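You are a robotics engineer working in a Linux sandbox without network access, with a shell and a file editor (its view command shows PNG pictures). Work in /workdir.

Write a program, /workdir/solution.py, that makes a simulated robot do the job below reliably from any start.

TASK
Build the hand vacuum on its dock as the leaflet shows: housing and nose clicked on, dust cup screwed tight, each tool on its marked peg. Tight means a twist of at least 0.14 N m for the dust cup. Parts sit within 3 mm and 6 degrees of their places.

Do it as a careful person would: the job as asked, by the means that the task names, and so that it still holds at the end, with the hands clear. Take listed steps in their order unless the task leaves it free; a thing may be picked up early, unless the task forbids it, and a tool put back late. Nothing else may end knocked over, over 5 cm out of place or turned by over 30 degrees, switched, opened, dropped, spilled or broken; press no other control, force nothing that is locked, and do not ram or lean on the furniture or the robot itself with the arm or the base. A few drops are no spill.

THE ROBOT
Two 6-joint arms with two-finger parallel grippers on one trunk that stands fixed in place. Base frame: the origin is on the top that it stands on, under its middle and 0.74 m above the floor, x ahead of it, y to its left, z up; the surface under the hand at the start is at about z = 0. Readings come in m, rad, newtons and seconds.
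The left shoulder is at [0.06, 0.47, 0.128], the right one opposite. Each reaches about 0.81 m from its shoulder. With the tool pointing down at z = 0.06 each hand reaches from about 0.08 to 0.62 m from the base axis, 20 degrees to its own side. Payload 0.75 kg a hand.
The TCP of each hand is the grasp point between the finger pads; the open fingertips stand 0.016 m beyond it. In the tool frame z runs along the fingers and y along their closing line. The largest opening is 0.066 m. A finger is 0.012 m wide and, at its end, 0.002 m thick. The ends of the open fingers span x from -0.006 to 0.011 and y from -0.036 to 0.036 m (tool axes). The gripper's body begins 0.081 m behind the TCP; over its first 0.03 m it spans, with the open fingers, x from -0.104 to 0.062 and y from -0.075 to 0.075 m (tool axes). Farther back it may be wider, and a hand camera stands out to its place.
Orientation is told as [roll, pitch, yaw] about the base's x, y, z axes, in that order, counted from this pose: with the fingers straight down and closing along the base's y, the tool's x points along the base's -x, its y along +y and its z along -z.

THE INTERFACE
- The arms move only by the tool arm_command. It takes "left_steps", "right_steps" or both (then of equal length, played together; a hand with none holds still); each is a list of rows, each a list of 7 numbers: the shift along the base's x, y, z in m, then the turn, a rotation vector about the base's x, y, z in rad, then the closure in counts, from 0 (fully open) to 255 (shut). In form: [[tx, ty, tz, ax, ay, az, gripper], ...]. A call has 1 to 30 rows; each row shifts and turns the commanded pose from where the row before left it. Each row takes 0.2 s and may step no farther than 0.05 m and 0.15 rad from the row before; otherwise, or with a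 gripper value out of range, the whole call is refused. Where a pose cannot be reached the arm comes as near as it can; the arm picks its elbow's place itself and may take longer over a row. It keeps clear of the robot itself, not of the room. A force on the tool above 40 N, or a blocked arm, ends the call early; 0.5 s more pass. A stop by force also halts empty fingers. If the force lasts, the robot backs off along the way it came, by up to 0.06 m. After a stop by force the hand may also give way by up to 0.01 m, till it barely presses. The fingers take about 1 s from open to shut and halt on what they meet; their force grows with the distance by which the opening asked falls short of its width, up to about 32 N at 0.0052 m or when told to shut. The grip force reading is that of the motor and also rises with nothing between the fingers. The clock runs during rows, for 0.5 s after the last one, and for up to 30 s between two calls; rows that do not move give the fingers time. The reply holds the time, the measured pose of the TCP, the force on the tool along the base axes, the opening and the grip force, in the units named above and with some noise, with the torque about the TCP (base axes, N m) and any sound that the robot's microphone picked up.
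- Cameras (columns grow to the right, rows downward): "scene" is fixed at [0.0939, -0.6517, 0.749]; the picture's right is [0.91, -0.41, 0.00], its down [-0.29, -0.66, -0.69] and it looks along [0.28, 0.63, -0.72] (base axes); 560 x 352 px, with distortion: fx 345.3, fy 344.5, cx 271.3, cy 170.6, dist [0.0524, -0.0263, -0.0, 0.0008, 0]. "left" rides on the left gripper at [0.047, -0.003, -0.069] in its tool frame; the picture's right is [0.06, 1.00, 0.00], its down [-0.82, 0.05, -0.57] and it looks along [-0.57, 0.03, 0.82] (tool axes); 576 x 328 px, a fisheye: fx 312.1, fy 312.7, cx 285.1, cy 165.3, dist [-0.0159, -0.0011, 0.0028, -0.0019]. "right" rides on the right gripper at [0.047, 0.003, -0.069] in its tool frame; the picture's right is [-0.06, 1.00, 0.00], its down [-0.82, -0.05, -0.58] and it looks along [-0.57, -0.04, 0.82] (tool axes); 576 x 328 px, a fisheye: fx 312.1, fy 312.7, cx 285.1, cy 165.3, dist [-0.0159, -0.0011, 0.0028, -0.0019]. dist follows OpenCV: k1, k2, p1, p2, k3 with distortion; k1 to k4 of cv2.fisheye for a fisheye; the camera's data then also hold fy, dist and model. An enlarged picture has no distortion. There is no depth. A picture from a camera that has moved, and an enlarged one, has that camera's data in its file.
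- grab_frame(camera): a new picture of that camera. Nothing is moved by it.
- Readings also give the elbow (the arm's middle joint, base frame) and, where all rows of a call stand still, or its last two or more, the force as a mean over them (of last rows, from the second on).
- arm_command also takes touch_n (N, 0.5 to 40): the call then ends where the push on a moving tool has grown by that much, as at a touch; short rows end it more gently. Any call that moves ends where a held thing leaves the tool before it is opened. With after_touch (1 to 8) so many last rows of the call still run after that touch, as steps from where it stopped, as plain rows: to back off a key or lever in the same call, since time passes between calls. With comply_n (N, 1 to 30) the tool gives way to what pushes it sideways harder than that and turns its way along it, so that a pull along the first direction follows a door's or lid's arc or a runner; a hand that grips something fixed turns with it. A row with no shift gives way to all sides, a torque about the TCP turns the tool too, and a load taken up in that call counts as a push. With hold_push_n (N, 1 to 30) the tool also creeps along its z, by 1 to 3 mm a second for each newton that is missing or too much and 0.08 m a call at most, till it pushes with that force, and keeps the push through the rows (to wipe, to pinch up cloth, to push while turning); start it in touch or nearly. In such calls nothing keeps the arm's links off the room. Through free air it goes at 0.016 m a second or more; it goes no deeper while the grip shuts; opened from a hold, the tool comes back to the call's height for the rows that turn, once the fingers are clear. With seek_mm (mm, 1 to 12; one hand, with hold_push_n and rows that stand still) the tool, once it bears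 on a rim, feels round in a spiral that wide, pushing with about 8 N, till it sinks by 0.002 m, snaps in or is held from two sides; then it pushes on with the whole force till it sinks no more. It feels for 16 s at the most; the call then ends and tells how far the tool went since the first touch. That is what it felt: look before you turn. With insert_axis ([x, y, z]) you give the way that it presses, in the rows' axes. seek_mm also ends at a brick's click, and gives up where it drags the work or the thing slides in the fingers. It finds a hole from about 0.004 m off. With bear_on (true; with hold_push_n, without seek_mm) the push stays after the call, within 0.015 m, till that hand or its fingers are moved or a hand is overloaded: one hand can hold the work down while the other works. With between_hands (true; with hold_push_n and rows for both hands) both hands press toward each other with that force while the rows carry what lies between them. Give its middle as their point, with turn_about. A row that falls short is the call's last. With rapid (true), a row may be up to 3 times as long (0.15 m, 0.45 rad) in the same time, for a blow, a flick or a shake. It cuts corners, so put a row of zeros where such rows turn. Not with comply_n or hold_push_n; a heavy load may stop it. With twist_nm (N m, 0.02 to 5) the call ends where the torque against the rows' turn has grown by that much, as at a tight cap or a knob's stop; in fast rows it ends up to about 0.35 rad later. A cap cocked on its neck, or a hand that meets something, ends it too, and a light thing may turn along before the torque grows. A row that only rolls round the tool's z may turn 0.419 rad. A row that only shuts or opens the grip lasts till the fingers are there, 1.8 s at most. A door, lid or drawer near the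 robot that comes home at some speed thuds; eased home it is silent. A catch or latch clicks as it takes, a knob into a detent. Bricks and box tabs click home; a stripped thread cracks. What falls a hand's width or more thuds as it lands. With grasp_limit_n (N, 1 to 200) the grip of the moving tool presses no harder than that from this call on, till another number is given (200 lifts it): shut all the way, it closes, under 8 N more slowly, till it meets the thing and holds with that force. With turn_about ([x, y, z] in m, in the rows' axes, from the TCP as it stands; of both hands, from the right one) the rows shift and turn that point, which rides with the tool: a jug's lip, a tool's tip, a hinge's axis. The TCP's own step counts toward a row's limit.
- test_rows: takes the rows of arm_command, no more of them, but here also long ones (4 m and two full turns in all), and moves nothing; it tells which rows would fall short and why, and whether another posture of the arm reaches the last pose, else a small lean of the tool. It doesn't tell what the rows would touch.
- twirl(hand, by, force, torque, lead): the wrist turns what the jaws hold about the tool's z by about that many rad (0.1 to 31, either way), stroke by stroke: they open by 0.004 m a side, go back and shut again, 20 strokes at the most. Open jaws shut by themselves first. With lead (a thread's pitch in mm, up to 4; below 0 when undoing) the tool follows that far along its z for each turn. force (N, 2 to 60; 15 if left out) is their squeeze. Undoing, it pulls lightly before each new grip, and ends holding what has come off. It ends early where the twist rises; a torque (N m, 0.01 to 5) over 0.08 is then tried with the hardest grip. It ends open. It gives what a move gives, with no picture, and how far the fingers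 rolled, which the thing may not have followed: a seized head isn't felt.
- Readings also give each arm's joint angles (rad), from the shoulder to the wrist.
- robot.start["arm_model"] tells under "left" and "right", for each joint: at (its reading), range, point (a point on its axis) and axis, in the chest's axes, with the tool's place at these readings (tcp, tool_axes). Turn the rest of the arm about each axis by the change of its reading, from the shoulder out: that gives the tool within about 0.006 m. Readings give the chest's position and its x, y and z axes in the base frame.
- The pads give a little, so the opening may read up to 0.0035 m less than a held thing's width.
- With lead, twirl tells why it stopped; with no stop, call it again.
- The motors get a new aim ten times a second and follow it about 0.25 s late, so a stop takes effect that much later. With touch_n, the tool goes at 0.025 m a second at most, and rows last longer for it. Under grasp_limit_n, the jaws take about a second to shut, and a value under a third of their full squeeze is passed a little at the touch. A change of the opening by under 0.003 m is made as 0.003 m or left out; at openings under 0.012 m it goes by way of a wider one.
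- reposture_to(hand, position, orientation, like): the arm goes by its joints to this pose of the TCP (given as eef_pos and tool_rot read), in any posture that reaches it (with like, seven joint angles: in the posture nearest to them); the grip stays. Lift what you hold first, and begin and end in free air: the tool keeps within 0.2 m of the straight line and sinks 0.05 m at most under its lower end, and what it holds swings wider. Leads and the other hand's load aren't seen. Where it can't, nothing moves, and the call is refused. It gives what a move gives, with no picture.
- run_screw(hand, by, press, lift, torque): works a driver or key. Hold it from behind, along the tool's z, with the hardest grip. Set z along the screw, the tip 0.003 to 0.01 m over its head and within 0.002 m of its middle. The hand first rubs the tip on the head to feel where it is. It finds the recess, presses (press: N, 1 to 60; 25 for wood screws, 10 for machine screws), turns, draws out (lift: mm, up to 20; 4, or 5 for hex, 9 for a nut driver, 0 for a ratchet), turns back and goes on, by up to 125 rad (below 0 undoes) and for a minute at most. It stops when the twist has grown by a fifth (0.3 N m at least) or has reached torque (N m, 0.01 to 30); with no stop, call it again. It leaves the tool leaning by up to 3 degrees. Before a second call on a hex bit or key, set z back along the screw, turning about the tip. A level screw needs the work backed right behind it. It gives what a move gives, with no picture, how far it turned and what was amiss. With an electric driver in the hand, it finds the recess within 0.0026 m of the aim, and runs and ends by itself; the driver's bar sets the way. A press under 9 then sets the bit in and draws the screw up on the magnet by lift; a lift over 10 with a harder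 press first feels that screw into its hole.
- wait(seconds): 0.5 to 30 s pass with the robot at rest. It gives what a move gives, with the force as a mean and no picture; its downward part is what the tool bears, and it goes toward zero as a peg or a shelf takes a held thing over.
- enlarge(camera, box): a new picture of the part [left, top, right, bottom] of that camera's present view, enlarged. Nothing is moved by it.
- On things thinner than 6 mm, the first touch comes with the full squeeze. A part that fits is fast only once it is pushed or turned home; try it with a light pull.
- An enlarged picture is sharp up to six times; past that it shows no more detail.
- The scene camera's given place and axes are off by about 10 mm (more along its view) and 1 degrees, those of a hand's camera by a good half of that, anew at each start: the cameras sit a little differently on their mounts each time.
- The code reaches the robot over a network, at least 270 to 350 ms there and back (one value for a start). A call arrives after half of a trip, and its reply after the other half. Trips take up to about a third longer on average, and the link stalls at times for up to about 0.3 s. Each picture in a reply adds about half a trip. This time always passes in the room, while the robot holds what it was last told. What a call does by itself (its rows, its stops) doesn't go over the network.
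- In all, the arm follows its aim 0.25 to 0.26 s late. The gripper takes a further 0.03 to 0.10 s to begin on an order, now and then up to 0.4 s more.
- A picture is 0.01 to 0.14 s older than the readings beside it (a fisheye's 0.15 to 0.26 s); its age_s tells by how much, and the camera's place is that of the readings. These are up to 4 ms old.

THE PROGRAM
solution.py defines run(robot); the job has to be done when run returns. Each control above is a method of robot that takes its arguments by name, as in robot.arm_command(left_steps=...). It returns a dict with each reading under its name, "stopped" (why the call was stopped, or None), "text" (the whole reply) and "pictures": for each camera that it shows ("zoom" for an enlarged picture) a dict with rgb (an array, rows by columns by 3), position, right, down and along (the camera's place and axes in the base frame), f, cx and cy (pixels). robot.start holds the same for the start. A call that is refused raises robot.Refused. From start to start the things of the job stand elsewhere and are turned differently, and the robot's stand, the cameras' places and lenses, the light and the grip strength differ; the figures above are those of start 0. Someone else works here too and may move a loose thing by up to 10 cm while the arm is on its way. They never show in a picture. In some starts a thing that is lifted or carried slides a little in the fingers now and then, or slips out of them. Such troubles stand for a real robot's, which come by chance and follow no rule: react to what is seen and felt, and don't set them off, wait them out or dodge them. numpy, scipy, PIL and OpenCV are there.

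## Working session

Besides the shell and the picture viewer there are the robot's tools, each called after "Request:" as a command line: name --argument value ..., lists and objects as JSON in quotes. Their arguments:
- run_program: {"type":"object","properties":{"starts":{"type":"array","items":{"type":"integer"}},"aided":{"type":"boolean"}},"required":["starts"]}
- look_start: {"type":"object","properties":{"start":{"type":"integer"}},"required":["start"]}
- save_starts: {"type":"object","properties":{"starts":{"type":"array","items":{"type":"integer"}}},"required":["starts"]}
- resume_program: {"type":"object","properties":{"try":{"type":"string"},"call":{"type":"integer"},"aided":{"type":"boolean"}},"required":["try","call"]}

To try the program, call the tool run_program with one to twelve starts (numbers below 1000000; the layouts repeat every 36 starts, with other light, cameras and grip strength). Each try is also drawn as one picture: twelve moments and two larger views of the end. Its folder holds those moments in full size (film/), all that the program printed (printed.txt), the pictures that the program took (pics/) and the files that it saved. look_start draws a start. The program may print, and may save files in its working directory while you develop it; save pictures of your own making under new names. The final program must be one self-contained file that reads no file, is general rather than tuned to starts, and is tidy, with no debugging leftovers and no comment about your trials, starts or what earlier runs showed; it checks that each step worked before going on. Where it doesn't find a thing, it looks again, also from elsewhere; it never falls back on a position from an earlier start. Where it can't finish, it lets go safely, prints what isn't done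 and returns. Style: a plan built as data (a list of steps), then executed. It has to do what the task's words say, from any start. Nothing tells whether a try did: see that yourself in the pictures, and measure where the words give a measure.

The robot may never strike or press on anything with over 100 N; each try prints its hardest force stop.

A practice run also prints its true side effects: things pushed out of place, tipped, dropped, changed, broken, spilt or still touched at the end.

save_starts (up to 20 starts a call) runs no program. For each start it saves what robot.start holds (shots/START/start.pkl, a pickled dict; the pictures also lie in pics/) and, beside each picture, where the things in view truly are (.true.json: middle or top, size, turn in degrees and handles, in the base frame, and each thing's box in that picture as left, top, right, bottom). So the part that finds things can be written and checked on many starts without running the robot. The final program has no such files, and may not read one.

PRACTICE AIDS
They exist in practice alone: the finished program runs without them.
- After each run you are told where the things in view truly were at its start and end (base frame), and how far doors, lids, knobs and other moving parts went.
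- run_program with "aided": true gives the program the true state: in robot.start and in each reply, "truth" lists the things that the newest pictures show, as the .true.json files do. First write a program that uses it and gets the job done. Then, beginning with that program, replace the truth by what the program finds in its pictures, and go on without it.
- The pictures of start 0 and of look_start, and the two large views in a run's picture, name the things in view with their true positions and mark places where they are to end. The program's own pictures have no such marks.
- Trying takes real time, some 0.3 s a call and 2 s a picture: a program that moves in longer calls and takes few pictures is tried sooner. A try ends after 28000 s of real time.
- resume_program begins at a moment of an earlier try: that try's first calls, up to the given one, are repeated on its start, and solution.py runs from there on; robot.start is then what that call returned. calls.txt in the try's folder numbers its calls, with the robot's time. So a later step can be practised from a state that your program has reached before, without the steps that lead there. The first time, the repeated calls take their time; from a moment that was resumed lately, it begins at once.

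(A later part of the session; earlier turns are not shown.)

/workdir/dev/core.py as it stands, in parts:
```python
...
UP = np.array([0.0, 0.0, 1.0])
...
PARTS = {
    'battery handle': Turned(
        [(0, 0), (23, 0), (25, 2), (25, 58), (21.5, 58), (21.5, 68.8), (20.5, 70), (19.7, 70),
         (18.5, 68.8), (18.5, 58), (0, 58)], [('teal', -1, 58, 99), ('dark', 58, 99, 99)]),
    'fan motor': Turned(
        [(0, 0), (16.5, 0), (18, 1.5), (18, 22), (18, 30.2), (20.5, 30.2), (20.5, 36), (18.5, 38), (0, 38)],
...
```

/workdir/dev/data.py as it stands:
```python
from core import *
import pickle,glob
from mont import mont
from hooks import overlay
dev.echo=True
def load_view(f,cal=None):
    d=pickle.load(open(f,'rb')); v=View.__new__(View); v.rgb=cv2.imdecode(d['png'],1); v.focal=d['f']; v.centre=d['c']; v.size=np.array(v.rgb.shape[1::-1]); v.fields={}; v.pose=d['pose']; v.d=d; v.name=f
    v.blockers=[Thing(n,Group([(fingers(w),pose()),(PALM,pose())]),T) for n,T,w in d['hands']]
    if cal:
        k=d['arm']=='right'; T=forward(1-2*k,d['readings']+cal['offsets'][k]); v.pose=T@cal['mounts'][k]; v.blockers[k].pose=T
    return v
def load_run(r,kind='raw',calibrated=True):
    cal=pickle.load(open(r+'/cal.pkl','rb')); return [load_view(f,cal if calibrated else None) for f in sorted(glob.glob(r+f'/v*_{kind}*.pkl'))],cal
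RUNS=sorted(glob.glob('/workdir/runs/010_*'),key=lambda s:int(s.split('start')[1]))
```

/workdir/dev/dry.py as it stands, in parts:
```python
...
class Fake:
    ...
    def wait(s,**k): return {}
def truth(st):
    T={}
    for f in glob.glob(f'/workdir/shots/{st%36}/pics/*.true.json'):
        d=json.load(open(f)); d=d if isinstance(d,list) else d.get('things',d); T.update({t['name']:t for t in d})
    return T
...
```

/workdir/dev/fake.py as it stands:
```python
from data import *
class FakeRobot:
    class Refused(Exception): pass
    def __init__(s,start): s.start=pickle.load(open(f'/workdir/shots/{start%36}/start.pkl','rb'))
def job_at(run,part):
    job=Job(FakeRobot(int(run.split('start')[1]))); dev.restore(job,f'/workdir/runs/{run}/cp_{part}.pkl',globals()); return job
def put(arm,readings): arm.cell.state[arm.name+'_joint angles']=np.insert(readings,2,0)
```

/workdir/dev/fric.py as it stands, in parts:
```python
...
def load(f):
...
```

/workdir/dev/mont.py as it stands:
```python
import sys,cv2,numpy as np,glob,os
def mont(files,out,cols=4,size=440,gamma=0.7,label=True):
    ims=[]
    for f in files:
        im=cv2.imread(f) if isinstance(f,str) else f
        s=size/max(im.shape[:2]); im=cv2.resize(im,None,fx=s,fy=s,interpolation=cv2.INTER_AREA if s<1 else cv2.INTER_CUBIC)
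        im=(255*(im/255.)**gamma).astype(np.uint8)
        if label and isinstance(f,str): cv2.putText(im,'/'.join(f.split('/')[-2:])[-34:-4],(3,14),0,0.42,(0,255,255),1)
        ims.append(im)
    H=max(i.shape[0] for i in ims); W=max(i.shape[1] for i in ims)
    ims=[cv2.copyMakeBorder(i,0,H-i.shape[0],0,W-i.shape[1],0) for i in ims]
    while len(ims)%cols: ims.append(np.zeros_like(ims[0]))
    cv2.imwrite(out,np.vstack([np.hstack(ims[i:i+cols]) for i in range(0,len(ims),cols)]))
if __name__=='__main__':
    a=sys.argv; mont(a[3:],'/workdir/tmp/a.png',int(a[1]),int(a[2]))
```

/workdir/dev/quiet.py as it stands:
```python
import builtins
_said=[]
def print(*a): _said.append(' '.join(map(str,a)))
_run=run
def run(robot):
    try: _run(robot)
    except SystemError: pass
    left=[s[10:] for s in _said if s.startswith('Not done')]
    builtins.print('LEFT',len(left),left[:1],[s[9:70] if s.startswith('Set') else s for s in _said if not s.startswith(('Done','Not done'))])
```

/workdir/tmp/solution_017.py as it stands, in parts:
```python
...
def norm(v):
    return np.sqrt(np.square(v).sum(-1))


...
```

```bash
cd /workdir; grep -v "follow\|checkpoint\|stops so far" runs/017_start77/log.txt | cut -c1-170 | awk '$1>=52 && $1<=70' | head -60; sed -n 1,3p runs/017_start77/calls.txt | cut -c1-200; ls runs/017_start77/film; python3 - <<'EOF'
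import json,glob
T={}
for f in sorted(glob.glob('/workdir/shots/5/pics/*.true.json')):
    d=json.load(open(f)); d=d if isinstance(d,list) else d.get('things',d)
    T.update({t['name']:t for t in d})
for t in T.values(): print(t['name'],t['centre'],t.get('yaw'),t.get('tilt'))
EOF
```

```text
  53    93   12 dock right [0.58] [ 0.4 -1.3  0.3 -0.1 -0.  -0.1]
  53    93   12     kept v023_dock
  53    93   13   calib [[1.0, 0.2, -0.2, -2.2, -1.9, -0.4], [0.7, 0.1, -0.3, -2.5, -1.1, 0.2]] [ 0.3826 -0.0088] -89.2 worst 1.9
  54   100   15 board [0.342 0.07  0.   ] -0.27180968487875995 143.21898
  54   100   15 leaflet [0.62  0.084 0.   ] 0.0 147.73619
  54   100   23   spot [0.425 0.445] [('motor', 60, 0.68, 89), ('motor', 59, 0.68, 89), ('motor', 46, 0.6, 97), ('motor', 45, 0.58, 87), ('motor', 31, 0.37, 17)]
  54   100   27   spot [ 0.24  -0.305] [('dust', 44, 0.67, 90), ('dust', 44, 0.65, 87), ('dust', 24, 0.36, 88), ('dust', 24, 0.35, 89), ('battery', 9, 0.12, 100)]
  54   100   29   spot [ 0.35 -0.18] [('dusting', 27, 0.6, 0), ('slot', 4, 0.12, 0), ('slot', 4, 0.11, 0), ('wide', 3, 0.08, 0), ('wide', 3, 0.07, 0)]
  54   100   32   spot [0.155 0.315] [('battery', 59, 0.73, 96), ('battery', 53, 0.69, 89), ('battery', 48, 0.59, 94), ('battery', 41, 0.55, 80), ('battery', 30, 0.4, 10)
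  54   100   36   spot [ 0.465 -0.28 ] [('wide', 36, 0.82, 0), ('wide', 35, 0.8, 0), ('slot', 22, 0.54, 0), ('slot', 22, 0.53, 0), ('slot', 14, 0.32, 102)]
  54   100   38   spot [0.1  0.33] [('battery', 56, 0.73, 90), ('battery', 56, 0.73, 90), ('battery', 47, 0.59, 90), ('battery', 47, 0.62, 90), ('battery', 32, 0.39, 90)]
  54   100   39   spot [ 0.25  -0.235] [('dust', 41, 0.65, 90), ('dust', 41, 0.65, 90), ('dust', 24, 0.38, 90), ('dust', 24, 0.37, 90), ('pleated', 0, -0.03, 93)]
  54   100   41   spot [ 0.15  -0.085] [('mesh', 22, 0.56, 90), ('mesh', 21, 0.53, 90), ('mesh', 17, 0.41, 99), ('mesh', 16, 0.38, 74), ('mesh', 15, 0.35, 72)]
  54   100   43   spot [0.445 0.205] [('foam', 34, 0.93, 180), ('foam', 34, 0.93, 0), ('foam', 20, 0.57, 90), ('foam', 20, 0.57, 90), ('foam', 20, 0.55, 90)]
  54   100   45   spot [0.26  0.365] [('fan', 23, 0.66, 0), ('fan', 10, 0.3, 180), ('mesh', 7, 0.17, 90), ('mesh', 7, 0.15, 180), ('mesh', 7, 0.16, 90)]
  54   100   48   spot [ 0.455 -0.065] [('slot', 36, 0.81, 0), ('slot', 36, 0.8, 0), ('slot', 26, 0.54, 180), ('slot', 25, 0.53, 180), ('wide', 17, 0.34, 16)]
  54   100   50   spot [0.32 0.4 ] [('pleated', 19, 0.68, 0), ('pleated', 15, 0.44, 180), ('fan', 8, 0.23, 180), ('mesh', 3, 0.07, 0), ('pleated', 1, 0.03, 93)]
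  54   100   51   spot [ 0.11  -0.095] [('mesh', 22, 0.56, 90), ('mesh', 22, 0.56, 90), ('mesh', 21, 0.53, 90), ('mesh', 21, 0.53, 90), ('mesh', 10, 0.23, 90)]
  54   100   53   spot [ 0.185 -0.32 ] [('mesh', 5, 0.12, 6), ('pleated', 2, 0.11, 81), ('fan', 2, 0.08, 109), ('fan', 2, 0.08, 111), ('pleated', 1, 0.07, 101)]
  54   100   55   spot [0.355 0.65 ] [('wide', 0, 0.02, 0), ('wide', 0, 0.01, 0), ('fan', 0, 0.02, 0), ('motor', 0, 0.01, 90), ('motor', 0, 0.01, 90)]
  54   100   58   spot [0.195 0.06 ] [('mesh', 0, 0.01, 91), ('fan', 0, 0.01, 98), ('nose', 0, 0.0, 90), ('pleated', 0, -0.01, 88), ('nose', 0, -0.01, 91)]
  54   100   64   spot [ 0.4   -0.275] [('nose', 29, 0.56, 3), ('nose', 28, 0.55, 4), ('nose', 15, 0.3, 129), ('nose', 15, 0.3, 129), ('nose', 14, 0.29, 133)]
  54   100   64   spot [0.39 0.46] [('nose', -4, -0.1, 95)]
  54   100   65   spot [ 0.485 -0.305] [('nose', -4, -0.1, 102), ('nose', -9, -0.19, 116), ('nose', -9, -0.19, 39)]
  54   100   66   spot [ 0.185 -0.32 ] [('nose', -9, -0.22, 109), ('nose', -11, -0.22, 81), ('nose', -11, -0.26, 116), ('nose', -12, -0.25, 115), ('nose', -12, -0.26, 27)
  54   100   66   spot [0.355 0.65 ] [('nose', -1, -0.03, 180), ('nose', -2, -0.05, 0), ('nose', -4, -0.09, 116), ('nose', -4, -0.09, 116), ('nose', -5, -0.11, 116)]
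  54   100   66   spot [0.155 0.36 ] [('nose', -8, -0.18, 93)]
  54   100   67   spot [0.34  0.055] [('nose', 14, 0.28, 180), ('nose', 12, 0.26, 116), ('nose', 12, 0.28, 116), ('nose', 12, 0.27, 116), ('nose', 11, 0.25, 116)]
  54   100   67 found [('moto', 0.68), ('batt', 0.73), ('dust', 0.67), ('wide', 0.82), ('slot', 0.81), ('foam', 0.93), ('dust', 0.6), ('fan ', 0.66), ('mesh', 0.56), ('pl
  54   100   67 survey check []
  54   100   67 ===== put the battery handle on the dock
  58   142   68 look battery handle [('batt', 71, 0.85, 90), ('batt', 70, 0.84, 90), ('batt', 69, 0.83, 88), ('batt', 40, 0.5, 90), ('batt', 37, 0.46, 90), ('batt', 22, 0
  58   142   68     kept v024_look_battery_handle
  58   142   68     kept v025_look_battery_handle
  58   142   68   fit [[0.64 0.5 ]] [0.1247 0.323  0.0265] 90.1
  58   142   69 plan 4.61 left tilt 135 [0.2225 0.1097 0.037 ]
  61   150   69 reach battery handle left score 0.61 share 0.34 [-0.3 -1.3 -0.9  0.   0.3 -0.3]
  61   150   69     kept v026_take_battery_handle
  63   154   69      settle [ 2.1 -2.5  1.9 -0.5 -0.8 -0. ]
  64   156   69      settle [ 1.  -0.4  0.6  0.2 -0.1 -0.3]
  65   158   69   !! arm_command None {'heard': 'thud, thud'}
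  65   158   69   shut 0.0488 for 0.05 32.9
  67   160   69   in hand 0.64 moved [-0.6 -0.2 -0.9 -0.1 -0.2  0.1] width 0.0488
  67   160   69     kept v027_hand_battery_handle
  67   160   69   over 0.16
  70   169   70   in hand 0.61 moved [-0.1  0.  -0.   0.  -0.  -0. ] width 0.049
  70   169   70     kept v028_hand_battery_handle
1 0.9 s reposture_to
2 3.4 s arm_command
3 4.4 s reposture_to
00_0s.png
01_41s.png
02_66s.png
03_135s.png
04_188s.png
05_270s.png
06_345s.png
07_514s.png
08_710s.png
09_970s.png
10_1087s.png
11_1256s.png
charging dock [0.377, -0.008, 0.029] -89.0 0
battery handle [0.117, 0.322, 0.025] 89.0 90
fan motor [0.243, 0.361, 0.032] -126.0 0
foam filter [0.435, 0.21, 0.023] -61.0 0
pleated filter [0.316, 0.399, 0.03] -80.0 0
mesh shroud [0.124, -0.086, 0.021] 89.0 90
slot nozzle [0.464, -0.068, 0.055] -30.0 0
dusting brush [0.34, -0.179, 0.038] -142.0 0
wide nozzle [0.466, -0.271, 0.041] -69.0 0
motor housing [0.417, 0.455, 0.037] 153.0 90
dust cup [0.245, -0.274, 0.037] -115.0 90
nose cone [0.396, -0.283, 0.03] -175.0 0
hand vacuum board [0.335, 0.07, 0.006] -90.0 0
hand vacuum leaflet [0.61, 0.086, 0.133] -89.0 0
```

```bash
cd /workdir; python3 - <<'EOF'
import cv2,glob,numpy as np
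fs=sorted(glob.glob('runs/017_start77/film/*.png'))[:5]
print(cv2.imread(fs[0]).shape)
EOF
python3 dev/mont.py 3 430 runs/017_start77/film/00_0s.png runs/017_start77/film/02_66s.png runs/017_start77/film/03_135s.png runs/017_start77/v003_raw.jpg runs/017_start77/v004_raw.jpg runs/017_start77/v024_look_battery_handle.jpg
```

```text
(400, 640, 3)
```

View /workdir/tmp/a.png

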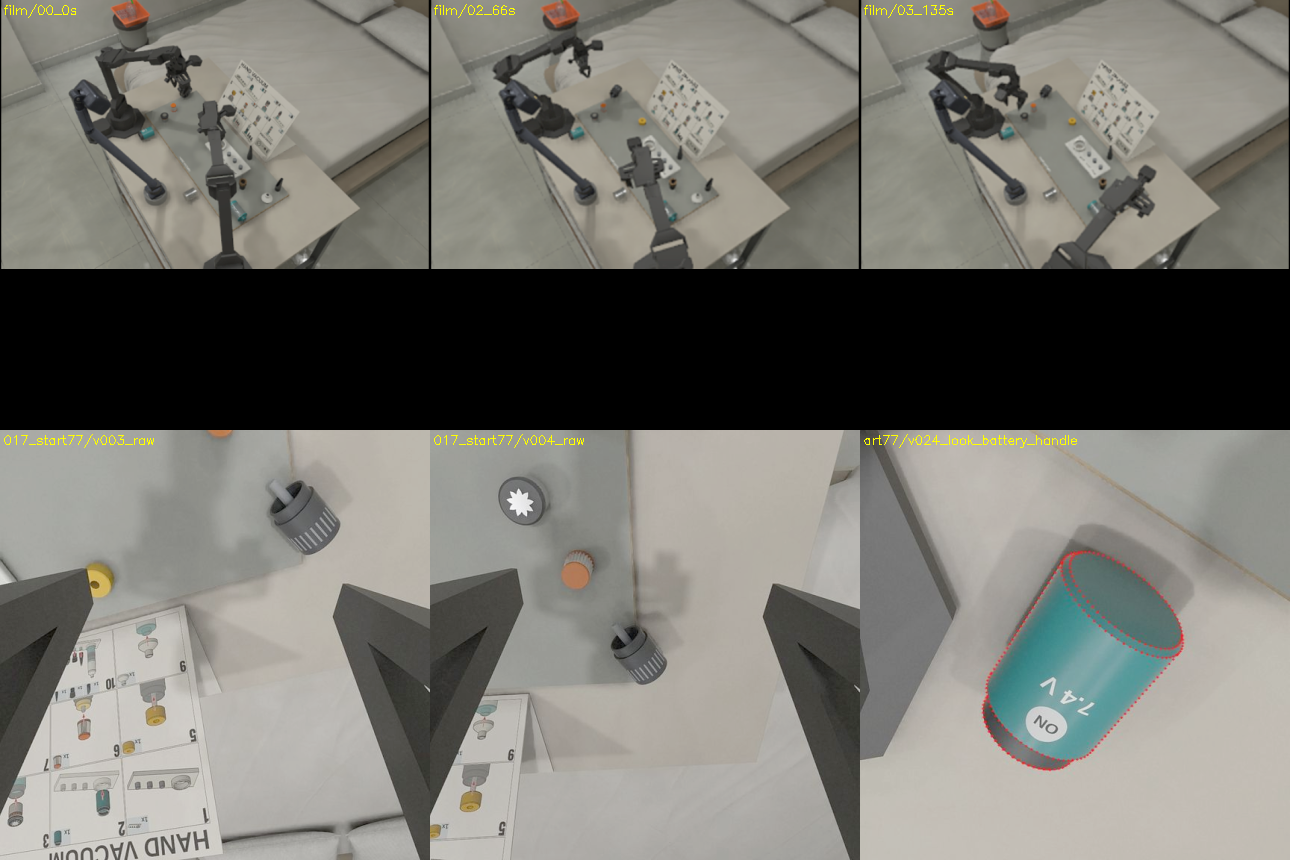

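```bash
cd /workdir/dev; cat > t_edge.py <<'EOF'
from dry import truth
import numpy as np
for st in range(36):
    T=truth(st); b=T['hand vacuum board']['centre']; o=[]
    for n,t in T.items():
        if n.split()[0] in('hand','charging') or not (t.get('tilt') or 0)>20: continue
        x,y,z=t['centre']; dx=0.16-abs(x-b[0]); dy=0.39-abs(y-b[1]); d=min(dx,dy)
        if -0.03<d<0.045 and n.split()[0] in ('motor','dust','battery','mesh','fan','pleated'): o.append('%s (%.3f,%.3f,%.3f) d%.0f%s yaw %.0f tilt %.0f'%(n[:5],x,y,z,d*1e3,'x' if dx<dy else 'y',t['yaw'],t['tilt']))
    print(st,'by %.2f'%b[1],' | '.join(o),'' if len(T)>=14 else 'missing %s'%[n for n in ('motor housing','dust cup') if n not in T])
EOF
python3 t_edge.py; cat > t_roll.py <<'EOF'
from dry import truth
from fake import *
import glob,re
for run in sorted(glob.glob('/workdir/runs/01[67]_start*')):
    st=int(run.split('start')[1]); T=truth(st); o=[]
    for n in ('motor housing','dust cup'):
        f=sorted(glob.glob(run+'/v*_look_%s.pkl'%n.replace(' ','_')))
        if not f or n not in T: continue
        d=pickle.load(open(f[0],'rb')); P=list(d['things'].values())[0]
        S=pickle.load(open(run+'/cp_put_battery_handle.pkl','rb'))['things'].get(n) if glob.glob(run+'/cp_put_battery_handle.pkl') else None
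        def mid(P): c=PARTS[n].corners@P[:3,:3].T+P[:3,3]; return (c.min(0)+c.max(0))/2
        side=np.cross(P[:3,2],UP)
        o.append('%s survey %.0f look %.0f (call %d)'%(n[:5],1e3*side@(mid(S)-T[n]['centre']) if S is not None else np.nan,1e3*side@(mid(P)-T[n]['centre']),d['call']))
    print(run[-11:],o)
EOF
python3 t_roll.py
```

```text
0 by -0.03 dust  (0.256,-0.392,0.037) d28y yaw 170 tilt 90 
1 by -0.03 motor (0.444,0.340,0.037) d20y yaw 14 tilt 90 | dust  (0.212,-0.275,0.037) d37x yaw 173 tilt 90 
2 by -0.03 dust  (0.190,-0.312,0.037) d15x yaw -144 tilt 90 
3 by -0.03 dust  (0.198,-0.285,0.037) d23x yaw 127 tilt 89 
4 by 0.02 dust  (0.177,-0.249,0.037) d2x yaw 162 tilt 90 
5 by 0.07 motor (0.417,0.455,0.037) d5y yaw 153 tilt 90 
6 by 0.02 motor (0.410,0.388,0.037) d22y yaw 162 tilt 90 | dust  (0.152,-0.187,0.032) d-23x yaw 96 tilt 104 
7 by -0.03  
8 by -0.03 motor (0.490,0.225,0.037) d5x yaw -113 tilt 90 | dust  (0.209,-0.321,0.037) d34x yaw -133 tilt 90 
9 by -0.03 motor (0.477,0.268,0.037) d18x yaw -113 tilt 90 | dust  (0.206,-0.351,0.037) d31x yaw -73 tilt 90 
10 by -0.03 motor (0.390,0.378,0.031) d-18y yaw 0 tilt 81 
11 by -0.03 motor (0.376,0.323,0.037) d37y yaw -110 tilt 90 
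12 by -0.03 dust  (0.259,-0.383,0.037) d37y yaw 176 tilt 90 
13 by -0.03  
14 by -0.03 motor (0.471,0.315,0.037) d24x yaw 19 tilt 90 | dust  (0.187,-0.225,0.037) d12x yaw -115 tilt 90 
15 by -0.01 motor (0.453,0.318,0.037) d32x yaw -77 tilt 90 
16 by -0.03 motor (0.356,0.330,0.037) d30y yaw -147 tilt 90 | dust  (0.215,-0.217,0.037) d40x yaw 171 tilt 90 
17 by 0.09 dust  (0.248,-0.256,0.037) d43y yaw 31 tilt 90 missing []
18 by -0.03 motor (0.328,0.338,0.037) d22y yaw 30 tilt 90 
19 by -0.03 motor (0.345,0.346,0.037) d14y yaw 158 tilt 90 | dust  (0.212,-0.353,0.037) d37x yaw 160 tilt 90 
20 by -0.03 motor (0.375,0.341,0.037) d19y yaw -154 tilt 90 | dust  (0.214,-0.293,0.037) d39x yaw 118 tilt 90 
21 by -0.02 dust  (0.201,-0.354,0.037) d33x yaw -74 tilt 90 
22 by -0.03 dust  (0.198,-0.281,0.037) d23x yaw -110 tilt 90 
23 by -0.03 dust  (0.208,-0.302,0.037) d33x yaw -170 tilt 90 
24 by -0.03  
25 by -0.03 dust  (0.164,-0.270,0.034) d-11x yaw -151 tilt 111 
26 by -0.03 motor (0.468,0.217,0.037) d27x yaw 50 tilt 90 | dust  (0.177,-0.314,0.037) d2x yaw 147 tilt 90 
27 by 0.07 motor (0.337,0.452,0.037) d8y yaw -147 tilt 90 | dust  (0.212,-0.173,0.037) d37x yaw -178 tilt 90 
28 by -0.03 dust  (0.190,-0.374,0.037) d26x yaw -32 tilt 90 
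29 by -0.03 motor (0.376,0.333,0.037) d27y yaw -75 tilt 90 
30 by -0.03 motor (0.314,0.340,0.037) d24y yaw -114 tilt 90 
31 by -0.03 motor (0.359,0.354,0.037) d6y yaw 154 tilt 90 | dust  (0.185,-0.274,0.037) d10x yaw 152 tilt 90 
32 by -0.03 dust  (0.221,-0.389,0.037) d31y yaw 40 tilt 90 
33 by -0.03 motor (0.481,0.278,0.037) d14x yaw 109 tilt 90 
34 by -0.01 motor (0.399,0.340,0.037) d36y yaw -131 tilt 90 | dust  (0.223,-0.378,0.037) d26y yaw -1 tilt 90 
35 by -0.03  
/016_start1 ['motor survey 5 look -2 (call 122)', 'dust  survey -2 look 6 (call 251)']
016_start10 ['motor survey 5 look 1 (call 138)']
016_start13 ['motor survey 4 look 14 (call 113)', 'dust  survey -4 look -11 (call 241)']
016_start18 ['motor survey -3 look -10 (call 137)']
016_start21 ['motor survey -2 look -9 (call 119)', 'dust  survey -2 look -11 (call 302)']
/016_start4 ['motor survey 2 look -7 (call 120)', 'dust  survey -1 look 4 (call 249)']
017_start73 ['motor survey 6 look -2 (call 110)', 'dust  survey -2 look 7 (call 242)']
017_start74 ['motor survey 5 look -6 (call 117)', 'dust  survey 0 look 8 (call 264)']
017_start76 ['motor survey -0 look 9 (call 111)', 'dust  survey -0 look -6 (call 240)']
017_start77 ['motor survey 11 look -2 (call 135)']
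017_start79 ['motor survey -0 look 8 (call 121)', 'dust  survey -0 look 9 (call 320)']
017_start81 ['motor survey -5 look -6 (call 114)', 'dust  survey 4 look 11 (call 267)']
017_start84 ['motor survey -1 look -8 (call 115)', 'dust  survey -1 look 8 (call 251)']
017_start86 ['motor survey -6 look -13 (call 113)', 'dust  survey 6 look 7 (call 244)']
```

```bash
cd /workdir; cp solution.py tmp/solution_017.py; cat > solution.py <<'EOF'
import numpy as np
def run(robot):
    rows={}
    for k in range(15):
        r=robot.grab_frame(camera='scene')
        for t in r.get('truth',[]):
            if t['name'] in('motor housing','dust cup'): rows.setdefault(t['name'],[]).append(t['centre'])
        w=robot.wait(seconds=30)
        if w.get('heard'): print('heard',w['t'],w['heard'])
    for n,c in rows.items():
        c=np.array(c); d=c-c[0]; print(n[:5],len(c),np.round(np.linalg.norm(d,axis=1)*1e3).astype(int).tolist(),np.round(d[-1]*1e3).astype(int).tolist())
EOF
```

```text
(no output)
```

Request:
run_program --starts '[4,5,8,19,26,27,31,33]' --aided true

```text
start 4: the program ran to its end; ended at 468 s after 30 calls; force stops 0; side effects: none; picture: runs/018_start4/film.png
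truly, at the start (base frame, m): charging dock middle [0.344, -0.036, 0.029], turned 177.0 degrees; battery handle middle [0.211, 0.111, 0.047], turned 17.0 degrees; fan motor middle [0.258, 0.373, 0.032], turned 52.0 degrees; foam filter middle [0.321, 0.137, 0.023], turned 9.0 degrees; pleated filter middle [0.42, 0.397, 0.03], turned -105.0 degrees; mesh shroud middle [0.262, -0.185, 0.038], turned 75.0 degrees; slot nozzle middle [0.423, -0.139, 0.055], turned -14.0 degrees; dusting brush middle [0.389, -0.233, 0.038], turned 36.0 degrees; wide nozzle middle [0.475, -0.334, 0.041], turned -147.0 degrees; motor housing middle [0.447, 0.33, 0.037], turned 123.0 degrees; dust cup middle [0.177, -0.249, 0.037], turned 162.0 degrees; nose cone middle [0.299, -0.333, 0.03], turned 13.0 degrees; hand vacuum board middle [0.335, 0.02, 0.006], turned -90.0 degrees; hand vacuum leaflet middle [0.61, 0.027, 0.133], turned -89.0 degrees
truly, at the end (base frame, m): charging dock middle [0.344, -0.036, 0.029], turned 177.0 degrees; battery handle middle [0.211, 0.111, 0.047], turned 17.0 degrees; fan motor middle [0.258, 0.373, 0.032], turned 52.0 degrees; foam filter middle [0.321, 0.137, 0.023], turned 9.0 degrees; pleated filter middle [0.42, 0.397, 0.03], turned -105.0 degrees; mesh shroud middle [0.262, -0.185, 0.038], turned 75.0 degrees; slot nozzle middle [0.423, -0.139, 0.055], turned -14.0 degrees; dusting brush middle [0.389, -0.233, 0.038], turned 36.0 degrees; wide nozzle middle [0.475, -0.334, 0.041], turned -147.0 degrees; motor housing middle [0.447, 0.33, 0.037], turned 123.0 degrees; dust cup middle [0.177, -0.249, 0.037], turned 162.0 degrees; nose cone middle [0.299, -0.333, 0.03], turned 13.0 degrees; hand vacuum board middle [0.335, 0.02, 0.006], turned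 -90.0 degrees; hand vacuum leaflet middle [0.61, 0.027, 0.133], turned -89.0 degrees
motor 15 [0, 0, 0, 0, 0, 0, 0, 0, 0, 0, 0, 0, 0, 0, 0] [0, 0, 0]
dust  15 [0, 0, 0, 0, 0, 0, 0, 0, 0, 0, 0, 0, 0, 0, 0] [0, 0, 0]

start 5: the program ran to its end; ended at 471 s after 30 calls; force stops 0; side effects: none; picture: runs/018_start5/film.png
truly, at the start (base frame, m): charging dock middle [0.377, -0.008, 0.029], turned -89.0 degrees; battery handle middle [0.117, 0.322, 0.025], turned 89.0 degrees; fan motor middle [0.243, 0.361, 0.032], turned -126.0 degrees; foam filter middle [0.435, 0.21, 0.023], turned -61.0 degrees; pleated filter middle [0.316, 0.399, 0.03], turned -80.0 degrees; mesh shroud middle [0.124, -0.086, 0.021], turned 89.0 degrees; slot nozzle middle [0.464, -0.068, 0.055], turned -30.0 degrees; dusting brush middle [0.34, -0.179, 0.038], turned -142.0 degrees; wide nozzle middle [0.466, -0.271, 0.041], turned -69.0 degrees; motor housing middle [0.417, 0.455, 0.037], turned 153.0 degrees; dust cup middle [0.245, -0.274, 0.037], turned -115.0 degrees; nose cone middle [0.396, -0.283, 0.03], turned -175.0 degrees; hand vacuum board middle [0.335, 0.07, 0.006], turned -90.0 degrees; hand vacuum leaflet middle [0.61, 0.086, 0.133], turned -89.0 degrees
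truly, at the end (base frame, m): charging dock middle [0.377, -0.008, 0.029], turned -89.0 degrees; battery handle middle [0.117, 0.322, 0.025], turned 89.0 degrees; fan motor middle [0.243, 0.361, 0.032], turned -126.0 degrees; foam filter middle [0.435, 0.21, 0.023], turned -61.0 degrees; pleated filter middle [0.316, 0.399, 0.03], turned -80.0 degrees; mesh shroud middle [0.124, -0.086, 0.021], turned 89.0 degrees; slot nozzle middle [0.464, -0.068, 0.055], turned -30.0 degrees; dusting brush middle [0.34, -0.179, 0.038], turned -142.0 degrees; wide nozzle middle [0.466, -0.271, 0.041], turned -69.0 degrees; motor housing middle [0.417, 0.455, 0.037], turned 153.0 degrees; dust cup middle [0.245, -0.274, 0.037], turned -115.0 degrees; nose cone middle [0.396, -0.283, 0.03], turned -175.0 degrees; hand vacuum board middle [0.335, 0.07, 0.006], turned -90.0 degrees; hand vacuum leaflet middle [0.61, 0.086, 0.133], turned -89.0 degrees
motor 15 [0, 0, 0, 0, 0, 0, 0, 0, 0, 0, 0, 0, 0, 0, 0] [0, 0, 0]
dust  15 [0, 0, 0, 0, 0, 0, 0, 0, 0, 0, 0, 0, 0, 0, 0] [0, 0, 0]

start 8: the program ran to its end; ended at 470 s after 30 calls; force stops 0; side effects: none; picture: runs/018_start8/film.png
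truly, at the start (base frame, m): charging dock middle [0.395, -0.037, 0.029], turned -98.0 degrees; battery handle middle [0.205, -0.084, 0.047], turned -84.0 degrees; fan motor middle [0.201, -0.009, 0.032], turned 18.0 degrees; foam filter middle [0.365, 0.17, 0.023], turned -90.0 degrees; pleated filter middle [0.302, 0.151, 0.03], turned 0.0 degrees; mesh shroud middle [0.199, 0.069, 0.038], turned -22.0 degrees; slot nozzle middle [0.32, -0.228, 0.055], turned 130.0 degrees; dusting brush middle [0.645, -0.31, 0.017], turned 91.0 degrees; wide nozzle middle [0.371, -0.329, 0.041], turned -48.0 degrees; motor housing middle [0.49, 0.225, 0.037], turned -113.0 degrees; dust cup middle [0.209, -0.321, 0.037], turned -133.0 degrees; nose cone middle [0.374, -0.415, 0.03], turned -142.0 degrees; hand vacuum board middle [0.335, -0.03, 0.006], turned -90.0 degrees; hand vacuum leaflet middle [0.605, -0.03, 0.133], turned -90.0 degrees
truly, at the end (base frame, m): charging dock middle [0.395, -0.037, 0.029], turned -98.0 degrees; battery handle middle [0.205, -0.084, 0.047], turned -84.0 degrees; fan motor middle [0.201, -0.009, 0.032], turned 18.0 degrees; foam filter middle [0.365, 0.17, 0.023], turned -90.0 degrees; pleated filter middle [0.302, 0.151, 0.03], turned 0.0 degrees; mesh shroud middle [0.199, 0.069, 0.038], turned -22.0 degrees; slot nozzle middle [0.32, -0.228, 0.055], turned 130.0 degrees; dusting brush middle [0.645, -0.31, 0.017], turned 91.0 degrees; wide nozzle middle [0.371, -0.329, 0.041], turned -48.0 degrees; motor housing middle [0.49, 0.225, 0.037], turned -113.0 degrees; dust cup middle [0.209, -0.321, 0.037], turned -133.0 degrees; nose cone middle [0.374, -0.415, 0.03], turned -142.0 degrees; hand vacuum board middle [0.335, -0.03,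 0.006], turned -90.0 degrees; hand vacuum leaflet middle [0.605, -0.03, 0.133], turned -90.0 degrees
motor 15 [0, 0, 0, 0, 0, 0, 0, 0, 0, 0, 0, 0, 0, 0, 0] [0, 0, 0]
dust  15 [0, 0, 0, 0, 0, 0, 0, 0, 0, 0, 0, 0, 0, 0, 0] [0, 0, 0]

start 19: the program ran to its end; ended at 470 s after 30 calls; force stops 0; side effects: none; picture: runs/018_start19/film.png
truly, at the start (base frame, m): charging dock middle [0.315, -0.03, 0.029], turned -90.0 degrees; battery handle middle [0.25, 0.141, 0.047], turned -162.0 degrees; fan motor middle [0.269, 0.263, 0.032], turned 171.0 degrees; foam filter middle [0.453, 0.024, 0.023], turned -104.0 degrees; pleated filter middle [0.328, 0.229, 0.03], turned 41.0 degrees; mesh shroud middle [0.182, -0.132, 0.038], turned -84.0 degrees; slot nozzle middle [0.423, -0.144, 0.055], turned 165.0 degrees; dusting brush middle [0.491, -0.283, 0.038], turned -135.0 degrees; wide nozzle middle [0.534, -0.345, 0.012], turned -2.0 degrees; motor housing middle [0.345, 0.346, 0.037], turned 158.0 degrees; dust cup middle [0.212, -0.353, 0.037], turned 160.0 degrees; nose cone middle [0.36, -0.361, 0.03], turned 28.0 degrees; hand vacuum board middle [0.335, -0.03, 0.006], turned -90.0 degrees; hand vacuum leaflet middle [0.605, -0.03, 0.133], turned -90.0 degrees
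truly, at the end (base frame, m): charging dock middle [0.315, -0.03, 0.029], turned -90.0 degrees; battery handle middle [0.25, 0.141, 0.047], turned -162.0 degrees; fan motor middle [0.269, 0.263, 0.032], turned 171.0 degrees; foam filter middle [0.453, 0.024, 0.023], turned -104.0 degrees; pleated filter middle [0.328, 0.229, 0.03], turned 41.0 degrees; mesh shroud middle [0.182, -0.132, 0.038], turned -84.0 degrees; slot nozzle middle [0.423, -0.144, 0.055], turned 165.0 degrees; dusting brush middle [0.491, -0.283, 0.038], turned -135.0 degrees; wide nozzle middle [0.534, -0.345, 0.012], turned -2.0 degrees; motor housing middle [0.345, 0.346, 0.037], turned 158.0 degrees; dust cup middle [0.212, -0.353, 0.037], turned 160.0 degrees; nose cone middle [0.36, -0.361, 0.03], turned 28.0 degrees; hand vacuum board middle [0.335, -0.03, 0.006], turned -90.0 degrees; hand vacuum leaflet middle [0.605, -0.03, 0.133], turned -90.0 degrees
motor 15 [0, 0, 0, 0, 0, 0, 0, 0, 0, 0, 0, 0, 0, 0, 0] [0, 0, 0]
dust  15 [0, 0, 0, 0, 0, 0, 0, 0, 0, 0, 0, 0, 0, 0, 0] [0, 0, 0]

start 26: the program ran to its end; ended at 471 s after 30 calls; force stops 0; side effects: none; picture: runs/018_start26/film.png
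truly, at the start (base frame, m): charging dock middle [0.315, -0.03, 0.029], turned -90.0 degrees; battery handle middle [0.218, 0.31, 0.047], turned -140.0 degrees; fan motor middle [0.152, 0.21, 0.024], turned 102.0 degrees; foam filter middle [0.405, -0.111, 0.023], turned -37.0 degrees; pleated filter middle [0.376, 0.4, 0.015], turned 2.0 degrees; mesh shroud middle [0.233, -0.196, 0.038], turned -8.0 degrees; slot nozzle middle [0.444, -0.194, 0.055], turned -170.0 degrees; dusting brush middle [0.405, -0.297, 0.038], turned 158.0 degrees; wide nozzle middle [0.422, -0.411, 0.041], turned 174.0 degrees; motor housing middle [0.468, 0.217, 0.037], turned 50.0 degrees; dust cup middle [0.177, -0.314, 0.037], turned 147.0 degrees; nose cone middle [0.325, -0.254, 0.03], turned -90.0 degrees; hand vacuum board middle [0.335, -0.03, 0.006], turned -90.0 degrees; hand vacuum leaflet middle [0.605, -0.03, 0.133], turned -90.0 degrees
truly, at the end (base frame, m): charging dock middle [0.315, -0.03, 0.029], turned -90.0 degrees; battery handle middle [0.218, 0.31, 0.047], turned -140.0 degrees; fan motor middle [0.152, 0.21, 0.024], turned 102.0 degrees; foam filter middle [0.405, -0.111, 0.023], turned -37.0 degrees; pleated filter middle [0.376, 0.4, 0.015], turned 2.0 degrees; mesh shroud middle [0.233, -0.196, 0.038], turned -8.0 degrees; slot nozzle middle [0.444, -0.194, 0.055], turned -170.0 degrees; dusting brush middle [0.405, -0.297, 0.038], turned 158.0 degrees; wide nozzle middle [0.422, -0.411, 0.041], turned 174.0 degrees; motor housing middle [0.468, 0.217, 0.037], turned 50.0 degrees; dust cup middle [0.177, -0.314, 0.037], turned 147.0 degrees; nose cone middle [0.325, -0.254, 0.03], turned -90.0 degrees; hand vacuum board middle [0.335, -0.03, 0.006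], turned -90.0 degrees; hand vacuum leaflet middle [0.605, -0.03, 0.133], turned -90.0 degrees
motor 15 [0, 0, 0, 0, 0, 0, 0, 0, 0, 0, 0, 0, 0, 0, 0] [0, 0, 0]
dust  15 [0, 0, 0, 0, 0, 0, 0, 0, 0, 0, 0, 0, 0, 0, 0] [0, 0, 0]

start 27: the program ran to its end; ended at 470 s after 30 calls; force stops 0; side effects: none; picture: runs/018_start27/film.png
truly, at the start (base frame, m): charging dock middle [0.329, 0.019, 0.029], turned -176.0 degrees; battery handle middle [0.276, 0.26, 0.047], turned -52.0 degrees; fan motor middle [0.255, 0.387, 0.032], turned 165.0 degrees; foam filter middle [0.375, 0.227, 0.023], turned 96.0 degrees; pleated filter middle [0.285, 0.19, 0.03], turned -175.0 degrees; mesh shroud middle [0.262, -0.287, 0.038], turned -78.0 degrees; slot nozzle middle [0.434, -0.081, 0.055], turned -128.0 degrees; dusting brush middle [0.321, -0.19, 0.038], turned 36.0 degrees; wide nozzle middle [0.432, -0.383, 0.012], turned 108.0 degrees; motor housing middle [0.337, 0.452, 0.037], turned -147.0 degrees; dust cup middle [0.212, -0.173, 0.037], turned -178.0 degrees; nose cone middle [0.404, -0.164, 0.03], turned -129.0 degrees; hand vacuum board middle [0.335, 0.07, 0.006], turned -90.0 degrees; hand vacuum leaflet middle [0.614, 0.08, 0.133], turned -90.0 degrees
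truly, at the end (base frame, m): charging dock middle [0.329, 0.019, 0.029], turned -176.0 degrees; battery handle middle [0.276, 0.26, 0.047], turned -52.0 degrees; fan motor middle [0.255, 0.387, 0.032], turned 165.0 degrees; foam filter middle [0.375, 0.227, 0.023], turned 96.0 degrees; pleated filter middle [0.285, 0.19, 0.03], turned -175.0 degrees; mesh shroud middle [0.262, -0.287, 0.038], turned -78.0 degrees; slot nozzle middle [0.434, -0.081, 0.055], turned -128.0 degrees; dusting brush middle [0.321, -0.19, 0.038], turned 36.0 degrees; wide nozzle middle [0.432, -0.383, 0.012], turned 108.0 degrees; motor housing middle [0.337, 0.452, 0.037], turned -147.0 degrees; dust cup middle [0.212, -0.173, 0.037], turned -178.0 degrees; nose cone middle [0.404, -0.164, 0.03], turned -129.0 degrees; hand vacuum board middle [0.335, 0.07, 0.006], turned -90.0 degrees; hand vacuum leaflet middle [0.614, 0.08, 0.133], turned -90.0 degrees
motor 15 [0, 0, 0, 0, 0, 0, 0, 0, 0, 0, 0, 0, 0, 0, 0] [0, 0, 0]
dust  15 [0, 0, 0, 0, 0, 0, 0, 0, 0, 0, 0, 0, 0, 0, 0] [0, 0, 0]

start 31: the program ran to its end; ended at 470 s after 30 calls; force stops 0; side effects: none; picture: runs/018_start31/film.png
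truly, at the start (base frame, m): charging dock middle [0.371, -0.056, 0.029], turned 2.0 degrees; battery handle middle [0.186, 0.285, 0.047], turned 4.0 degrees; fan motor middle [0.131, 0.071, 0.019], turned 71.0 degrees; foam filter middle [0.379, 0.131, 0.023], turned 48.0 degrees; pleated filter middle [0.428, 0.202, 0.03], turned 54.0 degrees; mesh shroud middle [0.258, -0.404, 0.038], turned -82.0 degrees; slot nozzle middle [0.433, -0.19, 0.055], turned 3.0 degrees; dusting brush middle [0.381, -0.418, 0.038], turned -29.0 degrees; wide nozzle middle [0.527, -0.355, 0.012], turned -10.0 degrees; motor housing middle [0.359, 0.354, 0.037], turned 154.0 degrees; dust cup middle [0.185, -0.274, 0.037], turned 152.0 degrees; nose cone middle [0.29, -0.237, 0.03], turned -116.0 degrees; hand vacuum board middle [0.335, -0.03, 0.006], turned -90.0 degrees; hand vacuum leaflet middle [0.605, -0.03, 0.133], turned -90.0 degrees
truly, at the end (base frame, m): charging dock middle [0.371, -0.056, 0.029], turned 2.0 degrees; battery handle middle [0.186, 0.285, 0.047], turned 4.0 degrees; fan motor middle [0.131, 0.071, 0.019], turned 71.0 degrees; foam filter middle [0.379, 0.131, 0.023], turned 48.0 degrees; pleated filter middle [0.428, 0.202, 0.03], turned 54.0 degrees; mesh shroud middle [0.258, -0.404, 0.038], turned -82.0 degrees; slot nozzle middle [0.433, -0.19, 0.055], turned 3.0 degrees; dusting brush middle [0.381, -0.418, 0.038], turned -29.0 degrees; wide nozzle middle [0.527, -0.355, 0.012], turned -10.0 degrees; motor housing middle [0.359, 0.354, 0.037], turned 154.0 degrees; dust cup middle [0.185, -0.274, 0.037], turned 152.0 degrees; nose cone middle [0.29, -0.237, 0.03], turned -116.0 degrees; hand vacuum board middle [0.335, -0.03, 0.006], turned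 -90.0 degrees; hand vacuum leaflet middle [0.605, -0.03, 0.133], turned -90.0 degrees
motor 15 [0, 0, 0, 0, 0, 0, 0, 0, 0, 0, 0, 0, 0, 0, 0] [0, 0, 0]
dust  15 [0, 0, 0, 0, 0, 0, 0, 0, 0, 0, 0, 0, 0, 0, 0] [0, 0, 0]

start 33: the program ran to its end; ended at 469 s after 30 calls; force stops 0; side effects: none; picture: runs/018_start33/film.png
truly, at the start (base frame, m): charging dock middle [0.377, -0.046, 0.029], turned -94.0 degrees; battery handle middle [0.213, -0.044, 0.047], turned -86.0 degrees; fan motor middle [0.231, 0.253, 0.032], turned -138.0 degrees; foam filter middle [0.322, 0.162, 0.023], turned -107.0 degrees; pleated filter middle [0.349, 0.336, 0.03], turned 38.0 degrees; mesh shroud middle [0.213, -0.115, 0.038], turned -11.0 degrees; slot nozzle middle [0.326, -0.224, 0.055], turned 92.0 degrees; dusting brush middle [0.365, -0.416, 0.038], turned 111.0 degrees; wide nozzle middle [0.469, -0.362, 0.041], turned -126.0 degrees; motor housing middle [0.481, 0.278, 0.037], turned 109.0 degrees; dust cup middle [0.231, -0.292, 0.037], turned 82.0 degrees; nose cone middle [0.286, -0.43, 0.027], turned 75.0 degrees; hand vacuum board middle [0.335, -0.03, 0.006], turned -90.0 degrees; hand vacuum leaflet middle [0.605, -0.03, 0.133], turned -90.0 degrees
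truly, at the end (base frame, m): charging dock middle [0.377, -0.046, 0.029], turned -94.0 degrees; battery handle middle [0.213, -0.044, 0.047], turned -86.0 degrees; fan motor middle [0.231, 0.253, 0.032], turned -138.0 degrees; foam filter middle [0.322, 0.162, 0.023], turned -107.0 degrees; pleated filter middle [0.349, 0.336, 0.03], turned 38.0 degrees; mesh shroud middle [0.213, -0.115, 0.038], turned -11.0 degrees; slot nozzle middle [0.326, -0.224, 0.055], turned 92.0 degrees; dusting brush middle [0.365, -0.416, 0.038], turned 111.0 degrees; wide nozzle middle [0.469, -0.362, 0.041], turned -126.0 degrees; motor housing middle [0.481, 0.278, 0.037], turned 109.0 degrees; dust cup middle [0.231, -0.292, 0.037], turned 82.0 degrees; nose cone middle [0.286, -0.43, 0.027], turned 75.0 degrees; hand vacuum board middle [0.335, -0.03, 0.006], turned -90.0 degrees; hand vacuum leaflet middle [0.605, -0.03, 0.133], turned -90.0 degrees
motor 15 [0, 0, 0, 0, 0, 0, 0, 0, 0, 0, 0, 0, 0, 0, 0] [0, 0, 0]
dust  15 [0, 0, 0, 0, 0, 0, 0, 0, 0, 0, 0, 0, 0, 0, 0] [0, 0, 0]
```

```bash
cd /workdir; cat > solution.py <<'EOF'
import numpy as np
def run(robot):
    rows={}; ts=[]
    for k in range(14):
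        r=robot.grab_frame(camera='scene')
        for t in r.get('truth',[]):
            if t['name'] in('motor housing','dust cup'): rows.setdefault(t['name'],[]).append(t['centre'])
        for j in range(3):
            w=robot.arm_command(right_steps=([[0,0,0.004,0,0,0,0]]*15+[[0,0,-0.004,0,0,0,0]]*15))
            if w.get('heard'): print('heard',w['t'],w['heard'])
    for n,c in rows.items():
        c=np.array(c); d=c-c[0]; print(n[:5],len(c),np.round(np.linalg.norm(d,axis=1)*1e3).astype(int).tolist(),np.round(d[-1]*1e3).astype(int).tolist())
EOF
```

```text
(no output)
```

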